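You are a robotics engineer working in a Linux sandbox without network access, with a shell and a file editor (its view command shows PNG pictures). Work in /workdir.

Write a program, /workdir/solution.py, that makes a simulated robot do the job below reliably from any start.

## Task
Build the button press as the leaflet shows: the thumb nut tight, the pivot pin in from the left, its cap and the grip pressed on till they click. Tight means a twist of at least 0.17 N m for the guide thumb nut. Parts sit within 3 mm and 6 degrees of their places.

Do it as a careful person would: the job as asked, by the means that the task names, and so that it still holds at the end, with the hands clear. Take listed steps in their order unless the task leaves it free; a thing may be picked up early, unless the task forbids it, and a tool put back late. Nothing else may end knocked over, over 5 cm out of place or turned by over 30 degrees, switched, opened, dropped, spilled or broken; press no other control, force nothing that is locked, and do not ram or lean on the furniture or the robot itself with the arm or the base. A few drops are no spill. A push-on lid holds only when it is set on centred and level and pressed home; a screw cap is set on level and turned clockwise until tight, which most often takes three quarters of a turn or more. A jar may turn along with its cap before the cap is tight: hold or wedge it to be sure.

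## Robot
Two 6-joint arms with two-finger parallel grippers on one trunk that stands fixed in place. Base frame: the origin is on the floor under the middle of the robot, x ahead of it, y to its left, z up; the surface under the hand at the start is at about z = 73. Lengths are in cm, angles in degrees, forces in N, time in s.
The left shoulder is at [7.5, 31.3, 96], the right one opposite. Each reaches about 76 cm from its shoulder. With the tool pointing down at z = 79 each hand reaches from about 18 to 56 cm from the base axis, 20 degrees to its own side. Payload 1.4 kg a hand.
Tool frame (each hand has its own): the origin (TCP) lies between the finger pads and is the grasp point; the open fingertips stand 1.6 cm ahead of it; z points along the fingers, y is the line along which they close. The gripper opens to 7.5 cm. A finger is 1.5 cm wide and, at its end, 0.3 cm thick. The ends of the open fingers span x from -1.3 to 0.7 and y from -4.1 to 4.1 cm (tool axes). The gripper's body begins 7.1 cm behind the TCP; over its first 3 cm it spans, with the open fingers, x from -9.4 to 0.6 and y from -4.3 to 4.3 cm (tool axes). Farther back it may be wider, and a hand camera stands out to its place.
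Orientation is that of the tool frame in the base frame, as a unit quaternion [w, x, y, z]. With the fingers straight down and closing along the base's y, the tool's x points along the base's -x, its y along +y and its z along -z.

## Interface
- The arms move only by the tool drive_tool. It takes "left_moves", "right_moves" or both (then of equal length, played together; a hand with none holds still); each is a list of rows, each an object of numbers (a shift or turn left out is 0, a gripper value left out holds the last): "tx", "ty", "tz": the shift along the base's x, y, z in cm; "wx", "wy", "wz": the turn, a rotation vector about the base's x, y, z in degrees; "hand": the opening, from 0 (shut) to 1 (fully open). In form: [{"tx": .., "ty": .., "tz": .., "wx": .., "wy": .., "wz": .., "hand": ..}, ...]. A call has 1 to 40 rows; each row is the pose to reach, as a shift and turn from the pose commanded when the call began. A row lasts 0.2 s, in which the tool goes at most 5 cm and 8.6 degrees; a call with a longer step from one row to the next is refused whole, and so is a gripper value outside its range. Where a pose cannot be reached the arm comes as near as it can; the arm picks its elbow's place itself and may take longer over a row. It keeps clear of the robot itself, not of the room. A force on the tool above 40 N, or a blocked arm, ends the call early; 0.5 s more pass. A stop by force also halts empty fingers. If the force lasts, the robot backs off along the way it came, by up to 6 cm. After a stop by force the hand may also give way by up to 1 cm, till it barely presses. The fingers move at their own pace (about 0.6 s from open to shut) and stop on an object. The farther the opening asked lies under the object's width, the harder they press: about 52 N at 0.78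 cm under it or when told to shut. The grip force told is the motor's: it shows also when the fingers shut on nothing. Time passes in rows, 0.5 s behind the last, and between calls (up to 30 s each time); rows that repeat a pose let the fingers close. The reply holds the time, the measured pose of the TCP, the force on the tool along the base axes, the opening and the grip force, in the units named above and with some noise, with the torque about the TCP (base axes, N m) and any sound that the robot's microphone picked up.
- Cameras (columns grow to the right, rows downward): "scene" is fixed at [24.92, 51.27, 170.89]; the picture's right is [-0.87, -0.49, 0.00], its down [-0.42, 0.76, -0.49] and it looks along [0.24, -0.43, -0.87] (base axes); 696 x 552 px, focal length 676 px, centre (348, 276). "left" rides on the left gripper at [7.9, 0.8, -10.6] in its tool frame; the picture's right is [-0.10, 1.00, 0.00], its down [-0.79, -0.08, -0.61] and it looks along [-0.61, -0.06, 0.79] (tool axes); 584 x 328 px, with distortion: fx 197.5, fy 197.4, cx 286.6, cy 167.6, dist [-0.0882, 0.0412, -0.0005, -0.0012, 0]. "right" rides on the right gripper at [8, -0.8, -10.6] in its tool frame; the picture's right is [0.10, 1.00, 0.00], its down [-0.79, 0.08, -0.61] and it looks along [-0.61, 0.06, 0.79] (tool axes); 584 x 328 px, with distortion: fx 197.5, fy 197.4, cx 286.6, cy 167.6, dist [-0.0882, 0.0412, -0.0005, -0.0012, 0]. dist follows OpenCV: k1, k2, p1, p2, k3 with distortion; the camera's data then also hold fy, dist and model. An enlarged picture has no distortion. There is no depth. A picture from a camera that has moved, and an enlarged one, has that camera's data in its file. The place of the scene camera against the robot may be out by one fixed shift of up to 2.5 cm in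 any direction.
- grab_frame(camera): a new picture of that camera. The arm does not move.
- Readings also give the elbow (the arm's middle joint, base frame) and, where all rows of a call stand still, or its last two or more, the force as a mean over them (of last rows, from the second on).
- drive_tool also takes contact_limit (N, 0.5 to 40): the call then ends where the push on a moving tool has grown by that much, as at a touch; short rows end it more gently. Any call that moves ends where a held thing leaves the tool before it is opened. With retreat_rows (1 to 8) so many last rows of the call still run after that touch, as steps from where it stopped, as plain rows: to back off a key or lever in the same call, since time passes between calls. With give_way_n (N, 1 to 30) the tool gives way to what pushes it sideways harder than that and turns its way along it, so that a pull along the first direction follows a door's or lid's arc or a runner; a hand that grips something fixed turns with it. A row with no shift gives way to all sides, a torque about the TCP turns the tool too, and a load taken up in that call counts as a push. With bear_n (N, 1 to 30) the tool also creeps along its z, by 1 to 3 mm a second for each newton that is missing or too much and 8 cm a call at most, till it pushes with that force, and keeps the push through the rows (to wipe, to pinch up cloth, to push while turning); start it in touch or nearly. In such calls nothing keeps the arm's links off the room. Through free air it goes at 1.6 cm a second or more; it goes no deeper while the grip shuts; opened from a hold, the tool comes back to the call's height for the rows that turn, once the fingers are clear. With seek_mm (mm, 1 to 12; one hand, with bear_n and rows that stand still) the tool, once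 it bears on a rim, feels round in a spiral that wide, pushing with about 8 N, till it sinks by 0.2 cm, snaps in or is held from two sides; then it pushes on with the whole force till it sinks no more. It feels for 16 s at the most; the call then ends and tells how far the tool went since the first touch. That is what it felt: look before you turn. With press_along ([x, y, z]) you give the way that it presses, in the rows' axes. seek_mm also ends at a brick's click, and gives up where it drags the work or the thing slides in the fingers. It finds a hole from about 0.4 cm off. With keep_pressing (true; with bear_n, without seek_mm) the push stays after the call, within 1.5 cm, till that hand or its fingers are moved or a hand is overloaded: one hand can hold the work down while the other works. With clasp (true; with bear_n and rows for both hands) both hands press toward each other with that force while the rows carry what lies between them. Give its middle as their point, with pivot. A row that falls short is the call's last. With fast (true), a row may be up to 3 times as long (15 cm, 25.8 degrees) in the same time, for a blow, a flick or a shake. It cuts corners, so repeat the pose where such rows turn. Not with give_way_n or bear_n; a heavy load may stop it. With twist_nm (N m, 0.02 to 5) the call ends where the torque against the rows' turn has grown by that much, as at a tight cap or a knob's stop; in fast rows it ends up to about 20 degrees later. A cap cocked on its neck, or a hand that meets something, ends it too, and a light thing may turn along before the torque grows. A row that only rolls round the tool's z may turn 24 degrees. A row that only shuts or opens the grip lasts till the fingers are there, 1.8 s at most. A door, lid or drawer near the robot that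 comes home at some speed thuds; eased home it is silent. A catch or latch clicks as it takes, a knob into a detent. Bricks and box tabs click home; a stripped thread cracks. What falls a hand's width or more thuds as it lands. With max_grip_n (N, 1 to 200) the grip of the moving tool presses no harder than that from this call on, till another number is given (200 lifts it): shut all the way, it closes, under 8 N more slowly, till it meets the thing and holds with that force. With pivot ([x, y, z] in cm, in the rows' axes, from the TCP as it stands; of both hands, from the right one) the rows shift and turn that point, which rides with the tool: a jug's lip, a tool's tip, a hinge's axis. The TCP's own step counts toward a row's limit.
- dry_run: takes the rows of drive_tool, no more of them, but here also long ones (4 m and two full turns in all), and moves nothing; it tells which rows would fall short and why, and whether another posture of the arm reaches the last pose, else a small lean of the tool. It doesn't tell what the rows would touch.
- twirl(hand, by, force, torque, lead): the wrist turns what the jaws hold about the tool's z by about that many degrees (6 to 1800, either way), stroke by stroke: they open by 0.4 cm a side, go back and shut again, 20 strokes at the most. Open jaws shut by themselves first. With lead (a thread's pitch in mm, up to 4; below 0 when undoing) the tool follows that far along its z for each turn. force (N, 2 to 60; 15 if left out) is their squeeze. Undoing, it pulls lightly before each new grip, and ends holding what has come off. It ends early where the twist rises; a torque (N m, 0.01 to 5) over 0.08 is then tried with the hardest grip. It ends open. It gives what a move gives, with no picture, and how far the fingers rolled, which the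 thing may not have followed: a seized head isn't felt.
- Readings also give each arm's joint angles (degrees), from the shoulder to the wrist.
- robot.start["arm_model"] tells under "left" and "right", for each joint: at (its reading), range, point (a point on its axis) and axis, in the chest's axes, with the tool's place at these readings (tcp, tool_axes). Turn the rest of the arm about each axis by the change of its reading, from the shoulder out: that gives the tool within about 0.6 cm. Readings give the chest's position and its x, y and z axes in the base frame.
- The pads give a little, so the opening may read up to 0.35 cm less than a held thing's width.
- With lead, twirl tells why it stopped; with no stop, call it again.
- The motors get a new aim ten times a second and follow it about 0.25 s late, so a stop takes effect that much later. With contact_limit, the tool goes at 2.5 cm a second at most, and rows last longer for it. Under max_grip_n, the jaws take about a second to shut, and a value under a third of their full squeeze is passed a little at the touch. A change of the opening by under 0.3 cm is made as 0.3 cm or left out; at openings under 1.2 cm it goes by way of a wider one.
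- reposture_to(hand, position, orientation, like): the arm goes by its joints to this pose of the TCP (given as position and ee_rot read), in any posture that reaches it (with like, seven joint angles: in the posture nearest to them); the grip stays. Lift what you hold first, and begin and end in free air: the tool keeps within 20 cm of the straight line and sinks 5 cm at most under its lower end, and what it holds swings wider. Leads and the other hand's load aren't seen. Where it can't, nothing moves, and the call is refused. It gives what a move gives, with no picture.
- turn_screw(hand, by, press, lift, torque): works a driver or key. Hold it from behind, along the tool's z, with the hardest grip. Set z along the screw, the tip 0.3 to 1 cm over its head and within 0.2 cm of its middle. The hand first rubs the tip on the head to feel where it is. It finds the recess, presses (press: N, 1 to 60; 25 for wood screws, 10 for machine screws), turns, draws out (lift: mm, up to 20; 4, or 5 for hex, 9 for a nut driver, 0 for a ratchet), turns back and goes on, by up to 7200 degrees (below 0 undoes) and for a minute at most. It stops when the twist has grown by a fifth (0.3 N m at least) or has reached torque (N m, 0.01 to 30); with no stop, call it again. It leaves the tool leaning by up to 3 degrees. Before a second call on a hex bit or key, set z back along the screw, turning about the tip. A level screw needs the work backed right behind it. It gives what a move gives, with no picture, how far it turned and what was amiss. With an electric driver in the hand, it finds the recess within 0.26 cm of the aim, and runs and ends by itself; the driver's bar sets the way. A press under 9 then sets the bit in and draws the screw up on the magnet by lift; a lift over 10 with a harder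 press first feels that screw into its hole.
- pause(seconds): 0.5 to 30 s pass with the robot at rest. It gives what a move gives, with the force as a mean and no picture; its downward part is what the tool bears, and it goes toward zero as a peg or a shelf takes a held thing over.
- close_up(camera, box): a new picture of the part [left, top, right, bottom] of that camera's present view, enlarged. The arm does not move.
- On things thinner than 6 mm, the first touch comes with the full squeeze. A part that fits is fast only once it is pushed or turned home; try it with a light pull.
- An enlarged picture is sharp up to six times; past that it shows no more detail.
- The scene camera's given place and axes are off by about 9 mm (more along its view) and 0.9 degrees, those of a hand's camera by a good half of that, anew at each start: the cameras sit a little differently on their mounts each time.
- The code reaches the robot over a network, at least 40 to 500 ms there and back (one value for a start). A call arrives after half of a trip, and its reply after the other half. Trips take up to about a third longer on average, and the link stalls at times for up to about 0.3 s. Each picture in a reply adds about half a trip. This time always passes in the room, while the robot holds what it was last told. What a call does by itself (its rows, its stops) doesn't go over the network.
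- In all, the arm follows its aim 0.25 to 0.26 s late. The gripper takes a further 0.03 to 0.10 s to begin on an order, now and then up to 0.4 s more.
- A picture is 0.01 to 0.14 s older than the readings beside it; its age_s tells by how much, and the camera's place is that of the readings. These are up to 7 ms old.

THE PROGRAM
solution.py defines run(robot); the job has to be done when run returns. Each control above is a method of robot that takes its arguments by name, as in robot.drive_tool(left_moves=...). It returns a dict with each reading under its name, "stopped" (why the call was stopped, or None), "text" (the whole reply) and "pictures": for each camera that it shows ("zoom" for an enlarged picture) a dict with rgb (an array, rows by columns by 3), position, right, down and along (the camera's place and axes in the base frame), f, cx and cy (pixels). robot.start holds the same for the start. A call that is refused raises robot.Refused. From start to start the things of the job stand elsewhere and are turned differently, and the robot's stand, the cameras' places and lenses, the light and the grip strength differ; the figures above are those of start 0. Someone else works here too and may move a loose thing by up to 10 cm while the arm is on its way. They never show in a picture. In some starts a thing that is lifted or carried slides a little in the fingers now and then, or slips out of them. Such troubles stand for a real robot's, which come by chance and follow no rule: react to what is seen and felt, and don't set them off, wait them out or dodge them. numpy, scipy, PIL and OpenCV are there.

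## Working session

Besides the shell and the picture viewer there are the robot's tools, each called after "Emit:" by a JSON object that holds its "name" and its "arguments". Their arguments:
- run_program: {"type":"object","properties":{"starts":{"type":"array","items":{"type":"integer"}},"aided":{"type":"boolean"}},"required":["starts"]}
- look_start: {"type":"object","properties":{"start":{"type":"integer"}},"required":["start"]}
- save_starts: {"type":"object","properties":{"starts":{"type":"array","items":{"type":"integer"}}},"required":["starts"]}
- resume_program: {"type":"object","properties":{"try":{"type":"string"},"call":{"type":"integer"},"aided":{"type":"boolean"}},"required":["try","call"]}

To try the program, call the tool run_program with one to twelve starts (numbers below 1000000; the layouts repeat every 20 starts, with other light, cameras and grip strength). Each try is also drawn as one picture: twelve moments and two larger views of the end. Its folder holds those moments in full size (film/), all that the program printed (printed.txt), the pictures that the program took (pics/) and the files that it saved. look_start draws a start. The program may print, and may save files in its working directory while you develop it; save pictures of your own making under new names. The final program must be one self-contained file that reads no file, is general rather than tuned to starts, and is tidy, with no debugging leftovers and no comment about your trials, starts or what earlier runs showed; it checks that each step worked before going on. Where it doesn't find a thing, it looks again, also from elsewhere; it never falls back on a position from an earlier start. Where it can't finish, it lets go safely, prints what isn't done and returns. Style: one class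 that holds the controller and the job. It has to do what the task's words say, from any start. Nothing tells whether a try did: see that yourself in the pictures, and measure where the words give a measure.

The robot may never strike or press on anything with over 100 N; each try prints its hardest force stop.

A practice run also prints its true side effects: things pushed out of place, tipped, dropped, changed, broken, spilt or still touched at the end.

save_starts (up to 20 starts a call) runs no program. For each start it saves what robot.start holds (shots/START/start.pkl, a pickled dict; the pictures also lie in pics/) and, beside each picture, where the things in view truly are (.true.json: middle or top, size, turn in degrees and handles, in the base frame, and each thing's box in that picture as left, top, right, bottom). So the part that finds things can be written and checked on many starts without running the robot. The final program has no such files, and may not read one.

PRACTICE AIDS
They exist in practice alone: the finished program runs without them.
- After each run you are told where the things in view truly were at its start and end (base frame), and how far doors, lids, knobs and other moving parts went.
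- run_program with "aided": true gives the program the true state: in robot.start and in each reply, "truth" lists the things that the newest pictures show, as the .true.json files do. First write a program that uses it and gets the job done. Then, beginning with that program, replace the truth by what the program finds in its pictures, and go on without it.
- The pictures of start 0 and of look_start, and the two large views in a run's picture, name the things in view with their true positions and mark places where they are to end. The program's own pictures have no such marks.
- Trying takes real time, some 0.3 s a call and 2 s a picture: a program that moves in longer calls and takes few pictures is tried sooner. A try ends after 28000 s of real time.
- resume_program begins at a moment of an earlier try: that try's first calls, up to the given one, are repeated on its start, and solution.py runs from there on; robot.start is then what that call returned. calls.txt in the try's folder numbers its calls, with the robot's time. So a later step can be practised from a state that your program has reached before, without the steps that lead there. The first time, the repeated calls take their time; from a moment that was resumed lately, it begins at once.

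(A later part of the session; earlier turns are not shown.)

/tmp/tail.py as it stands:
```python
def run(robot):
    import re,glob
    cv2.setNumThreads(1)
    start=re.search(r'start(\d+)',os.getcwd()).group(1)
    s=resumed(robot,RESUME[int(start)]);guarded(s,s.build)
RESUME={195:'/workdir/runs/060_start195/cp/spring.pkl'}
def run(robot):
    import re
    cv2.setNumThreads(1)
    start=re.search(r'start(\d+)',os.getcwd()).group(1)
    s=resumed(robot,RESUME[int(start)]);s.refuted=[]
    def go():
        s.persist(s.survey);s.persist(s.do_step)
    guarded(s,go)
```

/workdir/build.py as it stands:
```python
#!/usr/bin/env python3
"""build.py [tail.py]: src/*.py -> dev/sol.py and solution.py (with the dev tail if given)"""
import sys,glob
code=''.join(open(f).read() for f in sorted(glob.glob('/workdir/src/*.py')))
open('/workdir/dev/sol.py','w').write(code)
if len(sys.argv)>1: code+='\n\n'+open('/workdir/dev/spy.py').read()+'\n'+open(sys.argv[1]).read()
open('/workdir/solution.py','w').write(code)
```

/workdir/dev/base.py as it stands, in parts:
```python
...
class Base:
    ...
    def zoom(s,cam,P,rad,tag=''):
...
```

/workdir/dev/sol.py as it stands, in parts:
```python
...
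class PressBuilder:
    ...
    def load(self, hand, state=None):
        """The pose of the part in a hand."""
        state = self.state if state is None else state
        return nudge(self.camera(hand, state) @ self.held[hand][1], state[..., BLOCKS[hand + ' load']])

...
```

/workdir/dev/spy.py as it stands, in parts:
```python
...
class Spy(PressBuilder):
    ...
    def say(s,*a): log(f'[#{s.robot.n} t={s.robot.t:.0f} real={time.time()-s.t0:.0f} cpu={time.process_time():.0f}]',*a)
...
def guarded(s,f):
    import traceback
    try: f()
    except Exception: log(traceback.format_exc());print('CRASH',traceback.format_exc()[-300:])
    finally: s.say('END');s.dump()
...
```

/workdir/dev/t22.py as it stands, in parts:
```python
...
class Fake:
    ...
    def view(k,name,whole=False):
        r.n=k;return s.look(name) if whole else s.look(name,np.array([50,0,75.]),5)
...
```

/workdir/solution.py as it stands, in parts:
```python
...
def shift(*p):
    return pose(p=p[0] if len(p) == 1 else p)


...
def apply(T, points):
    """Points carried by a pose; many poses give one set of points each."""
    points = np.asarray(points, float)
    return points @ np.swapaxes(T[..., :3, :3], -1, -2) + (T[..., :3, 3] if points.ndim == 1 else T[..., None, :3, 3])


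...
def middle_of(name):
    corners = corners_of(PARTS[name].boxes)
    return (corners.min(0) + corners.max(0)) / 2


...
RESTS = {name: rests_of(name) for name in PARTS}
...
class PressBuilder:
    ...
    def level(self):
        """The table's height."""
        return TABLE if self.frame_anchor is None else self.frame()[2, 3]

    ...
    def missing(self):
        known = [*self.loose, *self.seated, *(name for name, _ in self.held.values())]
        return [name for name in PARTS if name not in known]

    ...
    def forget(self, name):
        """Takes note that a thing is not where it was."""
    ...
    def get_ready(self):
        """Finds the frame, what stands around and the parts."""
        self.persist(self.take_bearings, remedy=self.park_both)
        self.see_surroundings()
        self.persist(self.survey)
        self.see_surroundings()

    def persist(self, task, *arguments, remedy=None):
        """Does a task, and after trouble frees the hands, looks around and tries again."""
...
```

View /workdir/runs/090_start594/film.png

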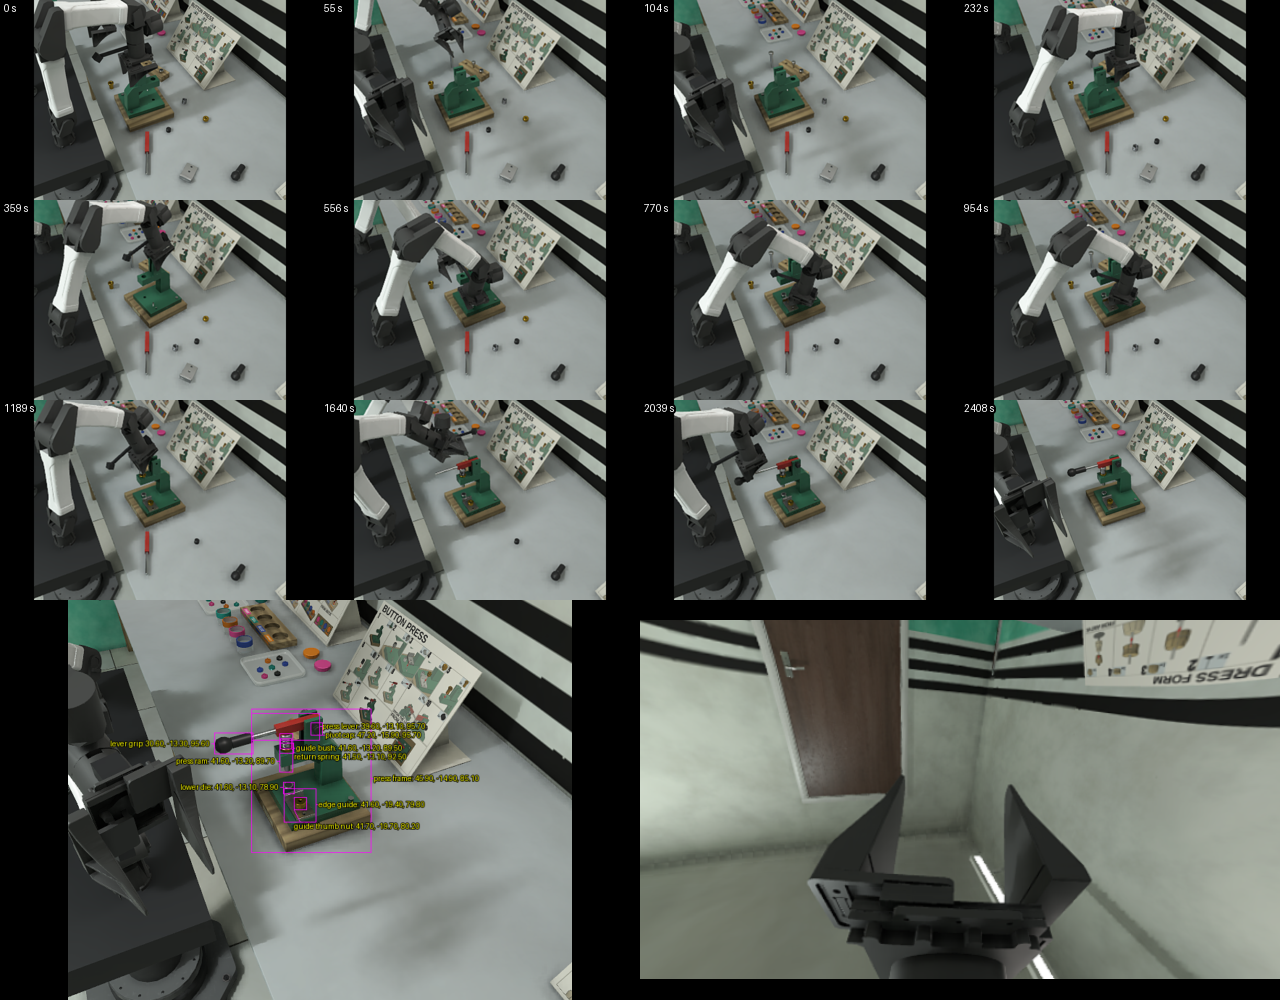

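```bash
cd /workdir; grep -n "self.failed" src/*; grep -n "def grasp_worth" -A22 src/*; grep -n "def best_of" -A10 src/*; grep -n "def go_over" -A14 src/*; grep -n "def aim_here" -A14 src/*; grep -n "def reach" -A22 src/d_core.py; grep -n "def room" -A22 src/d_core.py; grep -n "KNOB_GRASPS =" -A3 src/*; sed -n '1290,1356p' runs/090_start594/calls.txt | tr '\n' ';';  for k in 1241 1243 1255 1257 1259 1269 1270 1282 1286; do echo $k; cat runs/090_start594/pics/${k}_zoom.json | cut -c1-150; echo; done
```

```text
src/d_core.py:35:        self.failed = {hand: [] for hand in SIDE}
src/f_parts.py:34:                   * (np.linalg.norm(tools[..., :3, 3] - T[:3, 3], axis=-1) < 8) for T in self.failed[hand])
src/f_parts.py:361:                self.failed[hand].append(self.tool(hand))
src/h_job.py:299:        self.heard, self.failed = '', {hand: [] for hand in SIDE}
src/h_job.py:304:            self.failed[hand].append(self.tool(hand))
src/f_parts.py:542:    def grasp_worth(self, hand, grasps, gap, without, way=None, enough=20):
src/f_parts.py-543-        """For tool poses in the frame's axes: how well the hand gets there and pushes that way; 0 where it can't."""
src/f_parts.py-544-        q, spare = self.reach(hand, np.array([self.frame() @ grasps @ shift(0, 0, -back) for back in (0, 2.5)]))
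src/f_parts.py-545-        able, worth = np.flatnonzero((spare.min(0) > 3) & (np.abs(q[0, :, 4]) < 72)), np.zeros(len(grasps))
src/f_parts.py-546-        for i, room in zip(able, self.room(hand, q[:, able], gap, self.obstacles(hand, without))[0].min(0) if len(able) else ()):
src/f_parts.py-547-            if room > -.1:
src/f_parts.py-548-                force = enough if way is None else min(self.strength(hand, q[0, i], way), enough)
src/f_parts.py-549-                worth[i] = force + 6 * min(room, 1) + min(spare[:, i].min(), 12) / 4 + self.random.random()
src/f_parts.py-550-        return worth * .9 ** self.dislike(hand, self.frame() @ grasps)
src/f_parts.py-551-
src/f_parts.py-552-    @staticmethod
src/f_parts.py-553-    def best_of(worths, grasps):
src/f_parts.py-554-        hand = max(worths, key=lambda hand: worths[hand].max())
src/f_parts.py-555-        if worths[hand].max() < 12:
src/f_parts.py-556-            raise Trouble('no hand can take hold of the press')
src/f_parts.py-557-        return hand, grasps[worths[hand].argmax()]
src/f_parts.py-558-
src/f_parts.py-559-    def go_over(self, hand, grasp, gap, back, alone=True):
src/f_parts.py-560-        """Brings a hand to back cm short of a tool pose in the frame's axes, and looks at the frame from there."""
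src/f_parts.py-561-        q = self.reach(hand, self.frame() @ grasp @ shift(0, 0, -back))[0]
src/f_parts.py-562-        if alone:
src/f_parts.py-563-            self.clear_of(hand, q)
src/f_parts.py-564-        self.travel(hand, q, gap)
src/f_parts.py:553:    def best_of(worths, grasps):
src/f_parts.py-554-        hand = max(worths, key=lambda hand: worths[hand].max())
src/f_parts.py-555-        if worths[hand].max() < 12:
src/f_parts.py-556-            raise Trouble('no hand can take hold of the press')
src/f_parts.py-557-        return hand, grasps[worths[hand].argmax()]
src/f_parts.py-558-
src/f_parts.py-559-    def go_over(self, hand, grasp, gap, back, alone=True):
src/f_parts.py-560-        """Brings a hand to back cm short of a tool pose in the frame's axes, and looks at the frame from there."""
src/f_parts.py-561-        q = self.reach(hand, self.frame() @ grasp @ shift(0, 0, -back))[0]
src/f_parts.py-562-        if alone:
src/f_parts.py-563-            self.clear_of(hand, q)
src/f_parts.py:559:    def go_over(self, hand, grasp, gap, back, alone=True):
src/f_parts.py-560-        """Brings a hand to back cm short of a tool pose in the frame's axes, and looks at the frame from there."""
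src/f_parts.py-561-        q = self.reach(hand, self.frame() @ grasp @ shift(0, 0, -back))[0]
src/f_parts.py-562-        if alone:
src/f_parts.py-563-            self.clear_of(hand, q)
src/f_parts.py-564-        self.travel(hand, q, gap)
src/f_parts.py-565-        if not self.look_at_frame(hand, apply(self.frame() @ grasp, PINCH), 10, .5):
src/f_parts.py-566-            self.check_frame()
src/f_parts.py-567-
src/f_parts.py-568-    def close_on(self, hand, grasp, width, squeeze=200):
src/f_parts.py-569-        self.slide(hand, self.frame() @ grasp, .7)
src/f_parts.py-570-        self.settle(hand, self.frame() @ grasp, PINCH, within=.1)
src/f_parts.py-571-        self.set_gap(hand, 0, max_grip_n=squeeze)
src/f_parts.py-572-        if abs(self.gap[hand] - width) > .5:
src/f_parts.py-573-            raise Trouble(f'the {hand} hand did not get hold')
src/d_core.py:487:    def aim_here(self, hand, reply):
src/d_core.py-488-        """Makes the pose that a reply tells of the commanded one, which is not known after a stop."""
src/d_core.py-489-        self.aim[hand] = forward(hand, self.read[hand])
src/d_core.py-490-        try:
src/d_core.py-491-            self.note(self.robot.reposture_to(hand=hand, position=reply[hand + '_position'], orientation=reply[hand + '_ee_rot'],
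src/d_core.py-492-                                              like=reply[hand + '_joint angles']))
src/d_core.py-493-        except self.robot.Refused:
src/d_core.py-494-            self.aim[hand] = forward(hand, self.read[hand] + self.lag[hand].mean(0))
src/d_core.py-495-
src/d_core.py-496-    def burden(self, hand, q):
src/d_core.py-497-        """By how much the joints' aims must lead to bear the held part."""
src/d_core.py-498-        if hand not in self.held:
src/d_core.py-499-            return np.zeros(6)
src/d_core.py-500-        name = self.held[hand][0]
src/d_core.py-501-        return give(hand, q, apply(self.in_hand(hand), balance_of(name)), WEIGHT[name] * Z)
352:    def reach(self, hand, T):
353-        """Joint angles for true tool poses, and the degrees that are spare."""
354-        q, spare = joints_for(hand, T)
355-        return q, np.where(spare < -10, spare, self.spare_angle(hand, q))
356-
357-    def way_out(self, hand, q, gap, boxes):
358-        """A short straight way from close work to free air."""
359-        T = forward(hand, q)
360-        share, cm = self.room(hand, q, gap, boxes, True)
361-        if cm > 2:
362-            return q[None]
363-        back = -T[:3, 2]
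364-        flat = unit(back * [1, 1, 0])
365-        ways = unit([back, Z, back + Z, flat + .3 * Z, flat, back + .6 * T[:3, 0], back - .6 * T[:3, 0], -X + .3 * Z, -X + Z])
366-        qs, spare = self.reach(hand, shift(ways[:, None] * np.arange(15)[:, None]) @ T)
367-        shares, cms = self.room(hand, qs, gap, boxes, True)
368-        good = np.minimum.accumulate(np.minimum(spare - min(1, spare[0, 0]), shares - min(.1, share - .2)), 1) >= 0
369-        worth = np.where(good, np.minimum(cms, 2.2) + np.minimum.accumulate(np.minimum(shares, 1), 1) - .03 * np.arange(15), -99)
370-        way, steps = np.unravel_index(worth.argmax(), worth.shape)
371-        return qs[way, :steps + 1]
372-
373-    def toil(self, hand, corners):
374-        """The length of a way; with a load it counts for more the higher that is, and the nearer the table's edge."""
330:    def room(self, hand, q, gap, boxes, loaded=False):
331-        """Spare room at joint angles: as a share of what is ample for close work, and in cm."""
332-        balls = hand_balls(hand, gap)
333-        camera = len(balls) - 1
334-        if loaded:
335-            balls = np.r_[balls, self.load_balls(hand)]
336-        links, points = arm_balls(hand, q), apply(forward(hand, q), balls[:, :3])
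337-        spare = distance(np.concatenate([points, links[..., 3:, :]], -2), boxes) - np.r_[balls[:, 3], [LINK_RADIUS] * 11]
338-        share = (spare / np.r_[balls[:, 4], [1.5] * 11]).min(-1)
339-        to_forearm = np.linalg.norm(links[..., 6:12, :] - points[..., camera, None, :], axis=-1).min(-1) - 6
340-        upper = links[..., 5:6, :] - links[..., :1, :]
341-        points = points - links[..., :1, :]
342-        points -= upper * np.clip((points * upper).sum(-1, keepdims=True) / UPPER_ARM ** 2, 0, 1)
343-        to_upper_arm = (np.linalg.norm(points, axis=-1) - balls[:, 3]).min(-1) - LINK_RADIUS
344-        to_axis = ((links[..., 12, :] - arm_base(hand)) * turn(2, q[..., 0])[..., 0]).sum(-1) - 5  # there the arm would flip
345-        inward = np.minimum(to_upper_arm, to_axis)
346-        return np.min([share, to_forearm, inward / 1.5], 0), np.min([spare.min(-1), 7 * to_forearm, inward], 0)
347-
348-    def spare_angle(self, hand, q):
349-        q = q - self.offsets(hand)
350-        return np.minimum(np.minimum(q - LOWEST, HIGHEST - q).min(-1), (q[..., 2] - ELBOW_BEND - 18) / 2)
351-
352-    def reach(self, hand, T):
src/c_things.py:187:KNOB_GRASPS = grasp_table(KNOB).reshape(-1, 4, 4)
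src/c_things.py-188-
src/c_things.py-189-
src/c_things.py-190-def makeshift_tables(name):
1290 2278.7 s drive_tool;1291 2279.7 s reposture_to;1292 2280.9 s drive_tool;1293 2281.8 s reposture_to;1294 2289.2 s drive_tool;1295 2289.5 s close_up;1296 2291.4 s close_up;1297 2296.3 s drive_tool;1298 2296.6 s close_up;1299 2298.1 s close_up;1300 2303.1 s drive_tool;1301 2308.3 s drive_tool;1302 2308.6 s close_up;1303 2310.1 s close_up;1304 2314.2 s drive_tool;1305 2315.3 s reposture_to;1306 2316.6 s drive_tool;1307 2317.6 s reposture_to;1308 2318.7 s drive_tool;1309 2319.7 s reposture_to;1310 2325.2 s drive_tool;1311 2325.5 s close_up;1312 2327.6 s close_up;1313 2332.6 s drive_tool;1314 2332.8 s close_up;1315 2334.2 s close_up;1316 2336.9 s drive_tool;1317 2337.2 s close_up;1318 2338.7 s close_up;1319 2340.4 s close_up;1320 2343.6 s drive_tool;1321 2343.8 s close_up;1322 2346.6 s drive_tool;1323 2347.7 s drive_tool;1324 2350.3 s drive_tool;1325 2351.3 s drive_tool;1326 2352.4 s drive_tool;1327 2354.1 s drive_tool;1328 2355.7 s drive_tool;1329 2357.2 s drive_tool;1330 2357.5 s close_up;1331 2358.9 s close_up;1332 2361.6 s drive_tool;1333 2361.8 s close_up;1334 2363.1 s close_up;1335 2366.9 s drive_tool;1336 2367.1 s close_up;1337 2369.9 s drive_tool;1338 2370.9 s drive_tool;1339 2373.5 s drive_tool;1340 2374.5 s drive_tool;1341 2375.6 s drive_tool;1342 2377.3 s drive_tool;1343 2378.8 s drive_tool;1344 2380.8 s drive_tool;1345 2381.0 s close_up;1346 2382.5 s close_up;1347 2385.1 s drive_tool;1348 2385.4 s close_up;1349 2386.7 s close_up;1350 2391.5 s drive_tool;1351 2391.7 s close_up;1352 2393.7 s close_up;1353 2400.2 s drive_tool;1354 2400.5 s close_up;1355 2401.6 s close_up;1356 2408.0 s drive_tool;1241
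{"position": [24.44, 6.71, 98.44], "right": [0.4679, 0.1644, -0.8683], "down": [0.8018, 0.3344, 0.4953], "along": [0.3718, -0.9279, 0.0246], "f": 235.

1243
{"position": [24.44, 6.7, 98.44], "right": [0.4679, 0.1643, -0.8683], "down": [0.8019, 0.3343, 0.4953], "along": [0.3717, -0.928, 0.0246], "f": 744.8,

1255
{"position": [24.44, 6.68, 98.44], "right": [0.468, 0.1636, -0.8684], "down": [0.8022, 0.3338, 0.4951], "along": [0.3708, -0.9283, 0.0249], "f": 976.3

1257

1259

1269

1270
{"position": [22.2, -16.24, 105.01], "right": [-0.1433, 0.989, 0.0369], "down": [0.6789, 0.0711, 0.7309], "along": [0.7201, 0.1298, -0.6816], "f": 209

1282
{"position": [22.58, -21.04, 109.12], "right": [-0.3158, 0.9148, 0.252], "down": [0.6372, 0.0077, 0.7706], "along": [0.7031, 0.4039, -0.5853], "f": 19

1286
cat: runs/090_start594/pics/1257_zoom.json: No such file or directory
cat: runs/090_start594/pics/1259_zoom.json: No such file or directory
cat: runs/090_start594/pics/1269_zoom.json: No such file or directory
cat: runs/090_start594/pics/1286_zoom.json: No such file or directory
```

```bash
cd /workdir; sed -n 28,50p src/f_parts.py; cat dev/lay.py | head -5; python - <<'E'
import json,glob
fs=sorted(glob.glob('runs/090_start594/pics/*zoom.json'),key=lambda f:int(f.split('/')[-1].split('_')[0]))
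for f in fs[-45:]:
    j=json.load(open(f));print(f.split('/')[-1][:4],j['position'],j['along'],j['f'])
E
grep -l "stopped on its way" runs/*/printed.txt | tail -20
```

```text
        cost[left] += hidden(eyes, mark, moved(self.frame(), FRAME_SHAPE)['solids']) + seating * np.clip(crossing / 20, 0, 1)
        return cost + self.dislike(hand, tools[0])

    def dislike(self, hand, tools):
        """How much tool poses are like those in which this hand has failed at the present step."""
        return sum(np.clip(3 * (tools[..., :3, :3] * T[:3, :3]).sum((-1, -2)) - 7.5, 0, 1)
                   * (np.linalg.norm(tools[..., :3, 3] - T[:3, 3], axis=-1) < 8) for T in self.failed[hand])

    def options(self, hand, name, T, grasps, seating=False, skew=0):
        """The least cost of each kind of these grasps at T, and the grasp that has it."""
        cost = self.costs(hand, name, T, grasps, seating, skew=skew)
        best = np.arange(len(grasps)), cost.argmin(1)
        return cost[best], grasps[best]

    @staticmethod
    def liking(name):
        """What each kind of grasp costs by itself; the grip must not hide the rod from the hand's own camera."""
        tilts = np.repeat(TILTS, len(GRASPS[name]) // len(TILTS))
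        if name == 'grip':
            return np.clip((48 - np.abs(tilts - 37)) / 5, 0, 6)
        return np.abs(tilts - TILT.get(name, 25)) / 60

    def seating_costs(self, hand, name):
import json,glob,numpy as np,cv2
def truth(n):
    T={}
    for f in sorted(glob.glob(f'/workdir/shots/{n}/pics/*.true.json')):
        d=json.load(open(f));d=d if isinstance(d,list) else d.get('things',d)
1290 [11.04, -18.98, 96.36] [0.8979, 0.4283, 0.1014] 188.4
1310 [21.74, -24.15, 108.35] [0.711, 0.4572, -0.5343] 211.5
1311 [21.74, -24.15, 108.35] [0.7109, 0.4572, -0.5344] 188.4
1312 [21.74, -24.15, 108.35] [0.7109, 0.4572, -0.5344] 649.5
1321 [13.6, -90.74, 156.77] [0.289, 0.6511, -0.7018] 1687.1
1322 [13.6, -90.74, 156.77] [0.289, 0.6511, -0.7018] 690.7
1324 [30.02, 2.48, 106.18] [0.2909, -0.8653, -0.4081] 191.6
1325 [30.01, 2.48, 106.18] [0.2908, -0.8653, -0.4082] 188.4
1326 [30.01, 2.47, 106.18] [0.2905, -0.8653, -0.4083] 592.6
1328 [11.75, -14.28, 100.24] [0.9955, -0.0442, -0.0843] 233.6
1338 [23.01, -20.25, 105.42] [0.7871, 0.2723, -0.5535] 188.4
1339 [23.01, -20.25, 105.42] [0.7871, 0.2725, -0.5534] 526.6
1348 [13.6, -90.74, 156.77] [0.289, 0.6511, -0.7018] 1686.8
1349 [13.6, -90.74, 156.77] [0.289, 0.6511, -0.7018] 690.7
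1351 [23.72, -23.05, 108.17] [0.62, 0.5832, -0.5248] 201.4
1352 [23.72, -23.04, 108.18] [0.6202, 0.5832, -0.5247] 613.2
1356 [20.83, -2.61, 108.31] [0.7301, -0.53, -0.4315] 188.4
1357 [20.83, -2.61, 108.32] [0.73, -0.5302, -0.4313] 575.6
1365 [13.6, -90.74, 156.77] [0.289, 0.6511, -0.7018] 1686.8
1366 [13.6, -90.74, 156.77] [0.289, 0.6511, -0.7018] 690.7
1368 [21.02, -20.24, 108.79] [0.7674, 0.3396, -0.5438] 210.7
1369 [21.02, -20.24, 108.79] [0.7675, 0.3398, -0.5437] 644.9
1372 [18.62, -4.41, 108.96] [0.8001, -0.4089, -0.439] 196.1
1373 [18.62, -4.42, 108.97] [0.8001, -0.4091, -0.4389] 602.3
1381 [13.6, -90.74, 156.77] [0.289, 0.6511, -0.7018] 1686.8
1382 [13.6, -90.74, 156.77] [0.289, 0.6511, -0.7018] 690.7
1384 [23.23, -17.56, 107.2] [0.7772, 0.1749, -0.6044] 188.4
1385 [23.23, -17.56, 107.21] [0.7772, 0.1751, -0.6044] 530.5
1387 [23.02, -10.03, 108.68] [0.7399, -0.2645, -0.6185] 188.4
1388 [23.02, -10.03, 108.69] [0.74, -0.2644, -0.6184] 188.4
1389 [23.02, -10.03, 108.69] [0.7401, -0.2642, -0.6183] 570.4
1391 [17.73, -14.0, 106.19] [0.8267, 0.041, -0.5611] 268.9
1400 [19.2, -15.93, 107.65] [0.8751, 0.1153, -0.47] 204.2
1401 [19.2, -15.93, 107.64] [0.875, 0.115, -0.4703] 624.1
1403 [21.71, -24.25, 107.85] [0.6195, 0.6426, -0.4509] 221.6
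1404 [21.71, -24.25, 107.85] [0.6196, 0.6425, -0.4508] 674.2
1406 [17.67, -14.31, 106.17] [0.8286, 0.05, -0.5576] 268.9
1415 [21.59, -10.37, 109.43] [0.7791, -0.2085, -0.5911] 201.4
1416 [21.6, -10.37, 109.43] [0.7792, -0.2086, -0.591] 612.6
1418 [19.2, -19.67, 108.74] [0.8082, 0.3464, -0.4762] 220.8
1419 [19.2, -19.67, 108.74] [0.8083, 0.3462, -0.4762] 671.8
1422 [13.6, -90.74, 156.77] [0.289, 0.6511, -0.7018] 1686.8
1423 [13.6, -90.74, 156.77] [0.289, 0.6511, -0.7018] 690.7
1425 [41.37, 7.19, 97.2] [-0.1443, -0.8839, -0.4448] 441.8
1426 [41.38, 7.18, 97.21] [-0.1445, -0.884, -0.4446] 1002.3
runs/042_start42/printed.txt
runs/042_start55/printed.txt
runs/046_start94/printed.txt
runs/048_start103/printed.txt
runs/048_start128/printed.txt
runs/048_start134/printed.txt
runs/048_start87/printed.txt
runs/052_start154/printed.txt
runs/063_start216/printed.txt
runs/067_start263/printed.txt
runs/079_start134/printed.txt
runs/090_start573/printed.txt
runs/090_start594/printed.txt
```

```bash
cd /workdir; sed -n 1,48p dev/spy.py; grep -n "def guarded" -A12 dev/spy.py; sed -n 100,111p dev/spy.py; for n in 596 489 504 447; do cut -c1-45 shots/$n/pics/000_scene.json; echo; done
```

```text
import pickle,time,os,sys
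np.set_printoptions(precision=2,suppress=True,linewidth=170)
GY=180
NAMES={'die':'lower die','guide':'edge guide','nut':'guide thumb nut','bush':'guide bush','spring':'return spring','ram':'press ram','lever':'press lever','pin':'pivot pin','cap':'pivot cap','grip':'lever grip','block':'die block'}
LOG=open('log.txt','a',buffering=1) if __name__!='offline' else sys.stdout
def log(*a): print(*a,file=LOG)
class Tap:
    def __init__(s,r): s.r=r;s.start=r.start;s.Refused=r.Refused;s.n=0;s.truth={};s.t=0;s.pics=0;s.real=0;s.eat(r.start)
    def eat(s,r):
        for t in r.get('truth',[]) or []: s.truth[t['name']]=t
        s.t=r.get('t',s.t)
    def __getattr__(s,k):
        if k.startswith('__'): raise AttributeError(k)
        def f(**a):
            s.n+=1;t0=time.time();r=getattr(s.r,k)(**a);s.real+=time.time()-t0;s.eat(r);s.pics+=k in('close_up','grab_frame')
            e=[l[:260] for l in r['text'].split('\n') if l.strip() and not l.startswith(('left_','right_','chest','t:')) and 'joints allow' not in l and 'stops so far' not in l] if k not in('close_up','grab_frame') else []
            if e or r.get('stopped'): log(f'   ! #{s.n} {k}',r.get('stopped'),e)
            return r
        return f
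_fit=fit;LAST={}
def fit(shape,T,v,trust,widths=(4,2,1)):
    m=_fit(shape,T,v,trust,widths)
    if 'id' in v:
        d=v['id']['fits'];k=len(shape['edges'])
        if k not in d or m.score>d[k][0]:
            e=outline(shape,m.pose,v);d[k]=(m.score,np.float32(project(v,apply(m.pose,e[:,:3]))),inverse(v['camera'])@m.pose)
    return m
class Spy(PressBuilder):
    def __init__(s,robot):
        s.shots=[];s.t0=time.time();super().__init__(Tap(robot))
    def say(s,*a): log(f'[#{s.robot.n} t={s.robot.t:.0f} real={time.time()-s.t0:.0f} cpu={time.process_time():.0f}]',*a)
    def look(s,name,point=None,radius=0.):
        v=super().look(name,point,radius);n=len(s.shots);os.makedirs('v',exist_ok=True)
        cv2.imwrite(f'v/{n:03d}.png',v['rgb'][...,::-1])
        v['id']=dict(n=n,call=s.robot.n,name=name,f=v['f'],centre=v['centre'],camera=v['camera'],fits={},by=sys._getframe(1).f_code.co_name,gap=dict(s.gap),read=dict(s.read),mounts=s.mounts,frame=None if s.frame_anchor is None else s.frame(),truth=dict(s.robot.truth),held={h:(n,inverse(s.camera(h))@s.load(h)) for h,(n,_) in s.held.items()},seated=dict(s.seated))
        s.shots.append(v['id']);return v
    def see_frame(s,view,*r):
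        a=inverse(view['camera'])@s.frame();ok=super().see_frame(view,*r);d=between(a@shift(0,2,15),inverse(view['camera'])@s.frame()@shift(0,2,15))
        log(f"   v{view['id']['n']} {view['name']} frame {'ok' if ok else 'FAILED'} {max([f[0] for f in view['id']['fits'].values()],default=0):.2f}",d);return ok
    def dump(s): pickle.dump(s.shots,open('shots.pkl','wb'))
    def checkpoint(s,tag):
        d={k:v for k,v in s.__dict__.items() if k not in('robot','shots','t0','homed')};d['_truth']=s.robot.truth;d['_n']=s.robot.n
        os.makedirs('cp',exist_ok=True);pickle.dump({k:(v if k!='fixtures' else [tuple(b) for b in v]) for k,v in d.items()},open(f'cp/{tag}.pkl','wb'));s.say('CHECKPOINT',tag,'call',s.robot.n)
    def restore(s,path):
        d=pickle.load(open(path,'rb'));s.robot.truth=d.pop('_truth');s.robot.n=d.pop('_n');s.__dict__.update(d);s.last_seen=s.last_seen if isinstance(s.last_seen,dict) else {};s.fixtures=[Box(*b) for b in s.fixtures];s.troubles=0;s.failed={h:[] for h in SIDE}
        n=6*len(BLOCKS)-len(s.state);s.state=np.pad(s.state,(0,n));s.spread=np.pad(s.spread,(0,n))
    def true_frame(s):
        t=s.robot.truth['press frame'];return pose(turn(2,t['yaw']),[*t['centre'][:2],73])@shift(-FRAME_MIDDLE)
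135:def guarded(s,f):
136-    import traceback
137-    try: f()
138-    except Exception: log(traceback.format_exc());print('CRASH',traceback.format_exc()[-300:])
139-    finally: s.say('END');s.dump()
140-PATIENCE=7
141-_recover=Spy.recover
142-def recover(s,t):
143-    s.troubles=getattr(s,'troubles',0)+1
144-    if s.troubles>PATIENCE: raise RuntimeError('too many troubles')
145-    return _recover(s,t)
146-Spy.recover=recover
147-_ready,_home=Spy.get_ready,Spy.bring_home
    except Trouble as e: s.say('TROUBLE',name,e);raise
    s.say('DONE',name,s.robot.truth and rel(s,name));s.checkpoint(name+'2'*('grip' in s.fast and name=='die'))
def _haul(s,f,way):
    s.say('haul from',stance_of(s.frame()),tf(s),'to',way[-1],len(way));f();s.say('hauled',stance_of(s.frame()),tf(s))
def _hg(s,f,way):
    h,g,c=f();s.say('  grasp',h,g[:3,3],'tilt',angle(g[:3,2],-Z).round(),'spin',heading(g[:3,1]).round(),c,'to',way[c-1],'effort',s.haul_loads(h,frame_at(way[:c],73.),g)[1].max().round(2));return h,g,c
def _survey(s,f):
    n=len(s.shots);m=s.missing();f();e={}
    if s.robot.truth:
        L=s.loose;s.loose={};s.true_parts();T,s.loose=s.loose,L
        e={k:round(float(d),1) for k in L if k in T and (d:=np.linalg.norm(apply(L[k],middle_of(k))-apply(T[k],middle_of(k))))>1.5}
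    s.say('survey',len(s.shots)-n,'pics; sought',m,'errors',e,'frame',stance_of(s.frame()),tf(s))
{"position": [-11.61, -121.63, 111.82], "righ

{"position": [28.63, 64.96, 151.31], "right":

{"position": [35.02, 65.79, 162.94], "right":

{"position": [31.98, -74.7, 149.85], "right":
```

```bash
cd /workdir; cat > dev/chk.py <<'E'
class Enough(Exception): pass
_look=Spy.look
def look(s,*a,**k):
    if s.robot.n>270 or time.time()-s.t0>720: raise Enough
    return _look(s,*a,**k)
Spy.look=look
_ident=PressBuilder.identify
def identify(s,camera,points,rests,fallen=False):
    before=set(s.loose);_ident(s,camera,points,rests,fallen)
    s.say('identify',camera,len(points),'front',round(s.front,1),{k:apply(s.loose[k],middle_of(k)).round(1).tolist() for k in set(s.loose)-before},s.unsure)
Spy.identify=identify
def run(robot):
    cv2.setNumThreads(1);s=Spy(robot);x=round(s.lens['scene']['position'][0])
    def job():
        try:
            s.get_ready();s.say('READY front',s.front)
            if x==29:
                s.loose['nut']=shift(*apply(s.loose['guide'],(2.5,0,0))[:2],s.level())@RESTS['nut'][0];s.faint.add('nut');s.forget('guide');s.persist(s.survey)
            if x in(35,32):
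                seek=s.seek;s.seek=lambda view,near=None:None if view['name']=='scene' else seek(view,near)
                for k in('guide','spring','cap'): s.forget(k)
                s.persist(s.survey)
            print('check done')
        except Enough: print('cut off; missing',s.missing())
    guarded(s,job)
E
python build.py dev/chk.py; python -c "import ast;ast.parse(open('solution.py').read())"
```

```text
(no output)
```

Emit:
{"name": "run_program", "arguments": {"starts": [596,489,504,447], "aided": true}}

```text
start 596: the program ran to its end; ended at 451 s after 271 calls; force stops 0; side effects: none; picture: runs/091_start596/film.png
truly, at the start (base frame, cm): press frame middle [55.1, -12.9, 85.1], turned -2.0 degrees; lower die middle [51.3, 4.0, 76.4], turned -94.0 degrees; guide bush middle [50.9, 24.2, 74.8], turned 82.0 degrees; return spring middle [36.5, 13.7, 74.2], turned -118.0 degrees; press ram middle [38.2, 28.6, 78.0], turned -142.0 degrees; press lever middle [34.6, -31.0, 74.0], turned -6.0 degrees; pivot pin middle [51.8, 9.5, 77.0], turned -94.0 degrees; edge guide middle [27.6, -13.2, 74.1], turned 139.0 degrees; pivot cap middle [37.8, -13.0, 73.8], turned 56.0 degrees; lever grip middle [30.7, -46.8, 74.4], turned 118.0 degrees; guide thumb nut middle [47.7, -42.8, 73.9], turned 169.0 degrees; die block middle [51.8, 9.5, 74.6], turned -94.0 degrees; leaflet middle [71.0, 21.1, 86.3], turned -86.0 degrees
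truly, at the end (base frame, cm): press frame middle [55.1, -12.9, 85.1], turned -2.0 degrees; lower die middle [51.3, 4.0, 76.4], turned -94.0 degrees; guide bush middle [50.9, 24.2, 74.8], turned 82.0 degrees; return spring middle [36.5, 13.7, 74.2], turned -118.0 degrees; press ram middle [38.2, 28.6, 78.0], turned -142.0 degrees; press lever middle [34.6, -31.0, 74.0], turned -6.0 degrees; pivot pin middle [51.8, 9.5, 77.0], turned -94.0 degrees; edge guide middle [27.6, -13.2, 74.1], turned 139.0 degrees; pivot cap middle [37.8, -13.0, 73.8], turned 56.0 degrees; lever grip middle [30.7, -46.8, 74.4], turned 118.0 degrees; guide thumb nut middle [47.7, -42.8, 73.9], turned 169.0 degrees; die block middle [51.8, 9.5, 74.6], turned -94.0 degrees; leaflet middle [71.0, 21.1, 86.3], turned -86.0 degrees
cut off; missing ['grip']

start 489: the program ran to its end; ended at 251 s after 119 calls; force stops 0; side effects: none; picture: runs/091_start489/film.png
truly, at the start (base frame, cm): press frame middle [62.0, -15.2, 85.1], turned -19.0 degrees; lower die middle [51.5, 6.7, 76.4], turned -73.0 degrees; guide bush middle [36.7, 31.6, 74.8], turned -108.0 degrees; return spring middle [37.0, 15.2, 74.2], turned -69.0 degrees; press ram middle [32.7, 25.1, 78.0], turned -40.0 degrees; press lever middle [37.0, -31.6, 74.0], turned -13.0 degrees; pivot pin middle [49.8, 12.0, 77.0], turned -73.0 degrees; edge guide middle [61.1, -42.3, 74.1], turned -95.0 degrees; pivot cap middle [44.8, -9.8, 73.8], turned 96.0 degrees; lever grip middle [53.1, -51.1, 74.4], turned 3.0 degrees; guide thumb nut middle [56.3, -33.6, 73.9], turned 155.0 degrees; die block middle [49.8, 12.0, 74.6], turned -73.0 degrees; torn waist middle [39.0, -81.0, 74.7], turned -90.0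 degrees
truly, at the end (base frame, cm): press frame middle [62.0, -15.2, 85.1], turned -19.0 degrees; lower die middle [51.5, 6.7, 76.4], turned -73.0 degrees; guide bush middle [36.7, 31.6, 74.8], turned -108.0 degrees; return spring middle [37.0, 15.2, 74.2], turned -69.0 degrees; press ram middle [32.7, 25.1, 78.0], turned -40.0 degrees; press lever middle [37.0, -31.6, 74.0], turned -13.0 degrees; pivot pin middle [49.8, 12.0, 77.0], turned -73.0 degrees; edge guide middle [61.1, -42.3, 74.1], turned -95.0 degrees; pivot cap middle [44.8, -9.8, 73.8], turned 96.0 degrees; lever grip middle [53.1, -51.1, 74.4], turned 3.0 degrees; guide thumb nut middle [56.3, -33.6, 73.9], turned 155.0 degrees; new waist middle [50.0, -81.0, 74.7], turned -90.0 degrees; torn waist middle [39.0, -81.0, 74.7], turned -90.0 degrees
check done

start 504: the program ran to its end; ended at 214 s after 96 calls; force stops 0; side effects: none; picture: runs/091_start504/film.png
truly, at the start (base frame, cm): press frame middle [52.7, -7.7, 85.1], turned 168.0 degrees; lower die middle [55.6, 12.5, 76.4], turned -73.0 degrees; guide bush middle [37.9, 23.2, 74.8], turned -123.0 degrees; return spring middle [35.0, 4.1, 74.2], turned -68.0 degrees; press ram middle [67.5, 24.3, 78.0], turned -103.0 degrees; press lever middle [36.9, -27.3, 74.0], turned 2.0 degrees; pivot pin middle [53.9, 17.8, 77.0], turned -73.0 degrees; edge guide middle [72.0, -46.7, 74.1], turned 36.0 degrees; pivot cap middle [54.9, -26.8, 73.8], turned 25.0 degrees; lever grip middle [58.3, -35.4, 74.4], turned -27.0 degrees; guide thumb nut middle [45.7, -26.8, 73.9], turned -115.0 degrees
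truly, at the end (base frame, cm): press frame middle [52.7, -7.7, 85.1], turned 168.0 degrees; lower die middle [55.6, 12.5, 76.4], turned -73.0 degrees; guide bush middle [37.9, 23.2, 74.8], turned -123.0 degrees; return spring middle [35.0, 4.1, 74.2], turned -68.0 degrees; press ram middle [67.5, 24.3, 78.0], turned -103.0 degrees; press lever middle [36.9, -27.3, 74.0], turned 2.0 degrees; pivot pin middle [53.9, 17.8, 77.0], turned -73.0 degrees; edge guide middle [72.0, -46.7, 74.1], turned 36.0 degrees; pivot cap middle [54.9, -26.8, 73.8], turned 25.0 degrees; lever grip middle [58.3, -35.4, 74.4], turned -27.0 degrees; guide thumb nut middle [45.7, -26.8, 73.9], turned -115.0 degrees; new waist middle [55.0, -81.0, 74.7], turned -90.0 degrees; leaflet middle [85.9, -82.0, 86.3], turned -90.0 degrees; torn waist middle [44.0, -81.0, 74.7], turned -90.0 degrees
check done

start 447: the program ran to its end; ended at 182 s after 93 calls; force stops 0; side effects: none; picture: runs/091_start447/film.png
truly, at the start (base frame, cm): press frame middle [62.1, -14.6, 85.1], turned -94.0 degrees; lower die middle [44.4, 2.3, 76.4], turned -109.0 degrees; guide bush middle [41.7, 24.5, 74.8], turned 120.0 degrees; return spring middle [43.9, -10.9, 74.2], turned -163.0 degrees; press ram middle [55.9, 24.8, 78.0], turned 96.0 degrees; press lever middle [43.7, -34.9, 74.0], turned 4.0 degrees; pivot pin middle [46.3, 7.5, 77.0], turned -109.0 degrees; edge guide middle [67.7, -38.6, 74.1], turned -23.0 degrees; pivot cap middle [45.4, -21.1, 73.8], turned 81.0 degrees; lever grip middle [55.1, -44.2, 74.4], turned 36.0 degrees; guide thumb nut middle [54.9, -32.3, 73.9], turned -132.0 degrees; torn waist middle [44.0, -81.0, 74.7], turned -90.0 degrees
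truly, at the end (base frame, cm): press frame middle [62.1, -14.6, 85.1], turned -94.0 degrees; lower die middle [44.4, 2.3, 76.4], turned -109.0 degrees; guide bush middle [41.7, 24.5, 74.8], turned 120.0 degrees; return spring middle [43.9, -10.9, 74.2], turned -163.0 degrees; press ram middle [55.9, 24.8, 78.0], turned 96.0 degrees; press lever middle [43.7, -34.9, 74.0], turned 4.0 degrees; pivot pin middle [46.3, 7.5, 77.0], turned -109.0 degrees; edge guide middle [67.7, -38.6, 74.1], turned -23.0 degrees; pivot cap middle [45.4, -21.1, 73.8], turned 81.0 degrees; lever grip middle [55.1, -44.2, 74.4], turned 36.0 degrees; guide thumb nut middle [54.9, -32.3, 73.9], turned -132.0 degrees; die block middle [46.3, 7.5, 74.6], turned -109.0 degrees
check done
```

```bash
cd /workdir; python build.py; for d in $(ls -d runs/* | tail -4); do echo == $d; grep -v "^   v\|^   !" $d/log.txt | cut -c1-330; done
```

```text
== runs/091_start447
[#4 t=8 real=23 cpu=9] find_frame [] None
[#31 t=72 real=67 cpu=18] take_bearings [] None
[#36 t=72 real=74 cpu=20] identify scene 3 front 32.6 {'block': [46.8, 7.9, 74.3]} []
[#38 t=72 real=75 cpu=21] identify scene 3 front 32.6 {'pin': [46.8, 7.8, 76.7], 'die': [45.0, 2.7, 76.1]} []
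[#59 t=72 real=142 cpu=51] identify scene 26 front 32.6 {'nut': [55.9, -32.0, 73.6], 'lever': [44.8, -34.8, 73.7], 'spring': [44.6, -10.8, 73.9], 'grip': [56.2, -44.0, 74.1], 'guide': [68.9, -38.1, 73.7], 'ram': [56.3, 25.2, 77.7], 'bush': [42.0, 24.8, 74.5], 'cap': [46.3, -20.8, 73.5]} []
[#59 t=72 real=142 cpu=51] survey 27 pics; sought ['die', 'guide', 'nut', 'bush', 'spring', 'ram', 'lever', 'pin', 'cap', 'grip', 'block'] errors {} frame [ 62.93 -14.2  -93.74] ([62.1, -14.6], -94.0, 0)
[#60 t=72 real=144 cpu=51] CHECKPOINT ready call 60
[#60 t=72 real=144 cpu=51] READY front 32.62469039823882
[#60 t=72 real=144 cpu=51] forget ['guide'] None
[#60 t=72 real=144 cpu=51] forget ['spring'] None
[#60 t=72 real=144 cpu=51] forget ['cap'] None
[#81 t=121 real=209 cpu=85] identify right 14 front 32.6 {'guide': [69.1, -38.2, 73.7], 'spring': [45.7, -41.2, 73.8]} ['guide', 'spring', 'lever']
[#83 t=156 real=214 cpu=87] inspect_loose ['lever'] None
[#85 t=161 real=219 cpu=89] inspect_loose ['spring'] None
[#87 t=165 real=226 cpu=93] inspect_loose ['guide'] None
[#91 t=178 real=233 cpu=94] identify left 23 front 32.6 {'cap': [46.4, -21.0, 73.5]} ['cap']
[#93 t=182 real=235 cpu=94] inspect_loose ['cap'] None
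[#93 t=182 real=235 cpu=94] survey 26 pics; sought ['guide', 'spring', 'cap'] errors {'guide': 1.6, 'spring': 31.1} frame [ 62.93 -14.2  -93.75] ([62.1, -14.6], -94.0, 0)
[#93 t=182 real=235 cpu=94] END
== runs/091_start489
[#4 t=8 real=23 cpu=8] find_frame [] None
[#31 t=71 real=66 cpu=17] take_bearings [] None
[#36 t=71 real=72 cpu=19] identify scene 5 front 27.2 {'block': [50.1, 11.9, 74.4]} []
[#38 t=71 real=73 cpu=20] identify scene 3 front 27.2 {'pin': [50.1, 11.9, 76.8], 'die': [51.8, 6.6, 76.2]} []
[#75 t=71 real=205 cpu=84] identify scene 44 front 27.2 {'spring': [37.2, 15.2, 74.0], 'bush': [36.9, 31.6, 74.6], 'lever': [37.3, -31.8, 73.8], 'guide': [61.4, -42.2, 73.9], 'grip': [53.5, -51.3, 74.3], 'nut': [56.7, -33.7, 73.8], 'cap': [45.1, -9.9, 73.7], 'ram': [32.9, 25.0, 77.8]} ['guide']
[#77 t=154 real=209 cpu=85] inspect_loose ['guide'] None
[#77 t=154 real=209 cpu=85] survey 44 pics; sought ['die', 'guide', 'nut', 'bush', 'spring', 'ram', 'lever', 'pin', 'cap', 'grip', 'block'] errors {} frame [ 62.31 -15.28 -18.66] ([62.0, -15.2], -19.0, 0)
[#78 t=154 real=211 cpu=86] CHECKPOINT ready call 78
[#78 t=154 real=211 cpu=86] READY front 27.23183699505633
[#78 t=154 real=211 cpu=86] forget ['guide'] None
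[#115 t=160 real=328 cpu=158] identify scene 23 front 27.2 {'guide': [61.4, -42.2, 73.9]} ['guide']
[#119 t=250 real=339 cpu=163] inspect_loose ['guide'] None
[#119 t=250 real=339 cpu=163] survey 38 pics; sought ['guide'] errors {'nut': 12.5} frame [ 62.31 -15.28 -18.66] ([62.0, -15.2], -19.0, 0)
[#119 t=250 real=339 cpu=163] END
== runs/091_start504
[#4 t=8 real=23 cpu=9] find_frame [] None
[#31 t=79 real=70 cpu=18] take_bearings [] None
[#36 t=79 real=77 cpu=20] identify scene 5 front 32.8 {'block': [54.8, 18.0, 74.2]} []
[#39 t=79 real=80 cpu=21] identify scene 3 front 32.8 {'die': [56.5, 12.7, 76.1], 'pin': [54.8, 18.0, 76.6]} []
[#57 t=79 real=142 cpu=49] identify scene 22 front 32.8 {'nut': [46.6, -26.8, 73.6], 'lever': [37.8, -27.3, 73.6], 'ram': [68.4, 24.6, 77.6], 'spring': [35.9, 4.3, 73.8], 'bush': [38.8, 23.5, 74.4], 'guide': [73.0, -46.8, 73.7]} []
[#59 t=130 real=146 cpu=49] inspect_loose ['spring'] None
[#61 t=133 real=148 cpu=49] inspect_loose ['bush'] None
[#63 t=137 real=151 cpu=50] inspect_loose ['nut'] None
[#67 t=143 real=156 cpu=51] identify right 13 front 32.8 {'grip': [58.9, -35.5, 74.1], 'cap': [55.3, -27.0, 73.5]} ['grip', 'cap']
[#69 t=149 real=158 cpu=51] inspect_loose ['cap'] None
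[#71 t=152 real=161 cpu=52] inspect_loose ['grip'] None
[#71 t=152 real=161 cpu=52] survey 33 pics; sought ['die', 'guide', 'nut', 'bush', 'spring', 'ram', 'lever', 'pin', 'cap', 'grip', 'block'] errors {} frame [ 53.59  -7.51 168.3 ] ([52.7, -7.7], 168.0, 0)
[#72 t=152 real=163 cpu=53] CHECKPOINT ready call 72
[#72 t=152 real=163 cpu=53] READY front 32.874860944593564
[#72 t=152 real=163 cpu=53] forget ['guide'] None
[#72 t=152 real=163 cpu=53] forget ['spring'] None
[#72 t=152 real=163 cpu=53] forget ['cap'] None
[#88 t=170 real=202 cpu=69] identify right 29 front 32.9 {'spring': [35.9, 4.0, 73.8], 'guide': [73.0, -46.8, 73.7], 'cap': [56.0, -26.9, 73.5]} ['guide', 'cap', 'spring']
[#91 t=196 real=211 cpu=71] inspect_loose ['spring'] None
[#94 t=208 real=217 cpu=72] inspect_loose ['cap'] None
[#96 t=213 real=224 cpu=76] inspect_loose ['guide'] None
[#96 t=213 real=224 cpu=76] survey 17 pics; sought ['guide', 'spring', 'cap'] errors {} frame [ 53.59  -7.51 168.3 ] ([52.7, -7.7], 168.0, 0)
[#96 t=213 real=224 cpu=76] END
== runs/091_start596
[#4 t=10 real=23 cpu=8] find_frame [] None
[#31 t=84 real=72 cpu=17] take_bearings [] None
[#38 t=84 real=83 cpu=20] identify scene 3 front 32.2 {} []
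[#46 t=84 real=111 cpu=32] identify scene 9 front 32.2 {'bush': [51.6, 24.4, 74.5], 'lever': [34.9, -30.5, 73.6], 'spring': [37.2, 14.6, 73.8], 'cap': [38.2, -12.5, 73.5], 'nut': [47.6, -42.9, 73.6]} []
[#49 t=111 real=117 cpu=33] identify left 4 front 32.2 {'block': [52.0, 9.5, 74.2]} []
[#52 t=111 real=119 cpu=33] identify left 3 front 32.2 {'pin': [52.0, 9.5, 76.6], 'die': [51.6, 4.0, 76.1]} ['pin', 'die']
[#81 t=111 real=193 cpu=65] identify left 29 front 32.2 {} ['pin', 'die']
[#83 t=162 real=195 cpu=65] inspect_loose ['die'] None
[#85 t=164 real=197 cpu=65] inspect_loose ['pin'] None
[#93 t=174 real=212 cpu=71] identify right 5 front 32.2 {} []
[#116 t=191 real=266 cpu=98] identify left 25 front 32.2 {'ram': [38.5, 28.8, 77.6]} ['ram']
[#118 t=229 real=269 cpu=98] inspect_loose ['ram'] None
[#134 t=242 real=304 cpu=113] identify right 13 front 32.2 {'guide': [27.6, -13.1, 73.7]} ['guide']
[#136 t=266 real=307 cpu=115] inspect_loose ['guide'] None
[#161 t=274 real=346 cpu=129] identify right 23 front 32.2 {} []
[#171 t=309 real=362 cpu=134] identify left 7 front 32.2 {} []
[#196 t=322 real=397 cpu=147] identify left 23 front 32.2 {} []
[#211 t=350 real=420 cpu=156] identify scene 12 front 32.2 {} []
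[#236 t=368 real=460 cpu=173] identify left 23 front 32.2 {} []
[#262 t=407 real=501 cpu=189] identify right 23 front 32.2 {} []
[#271 t=445 real=516 cpu=194] END
```

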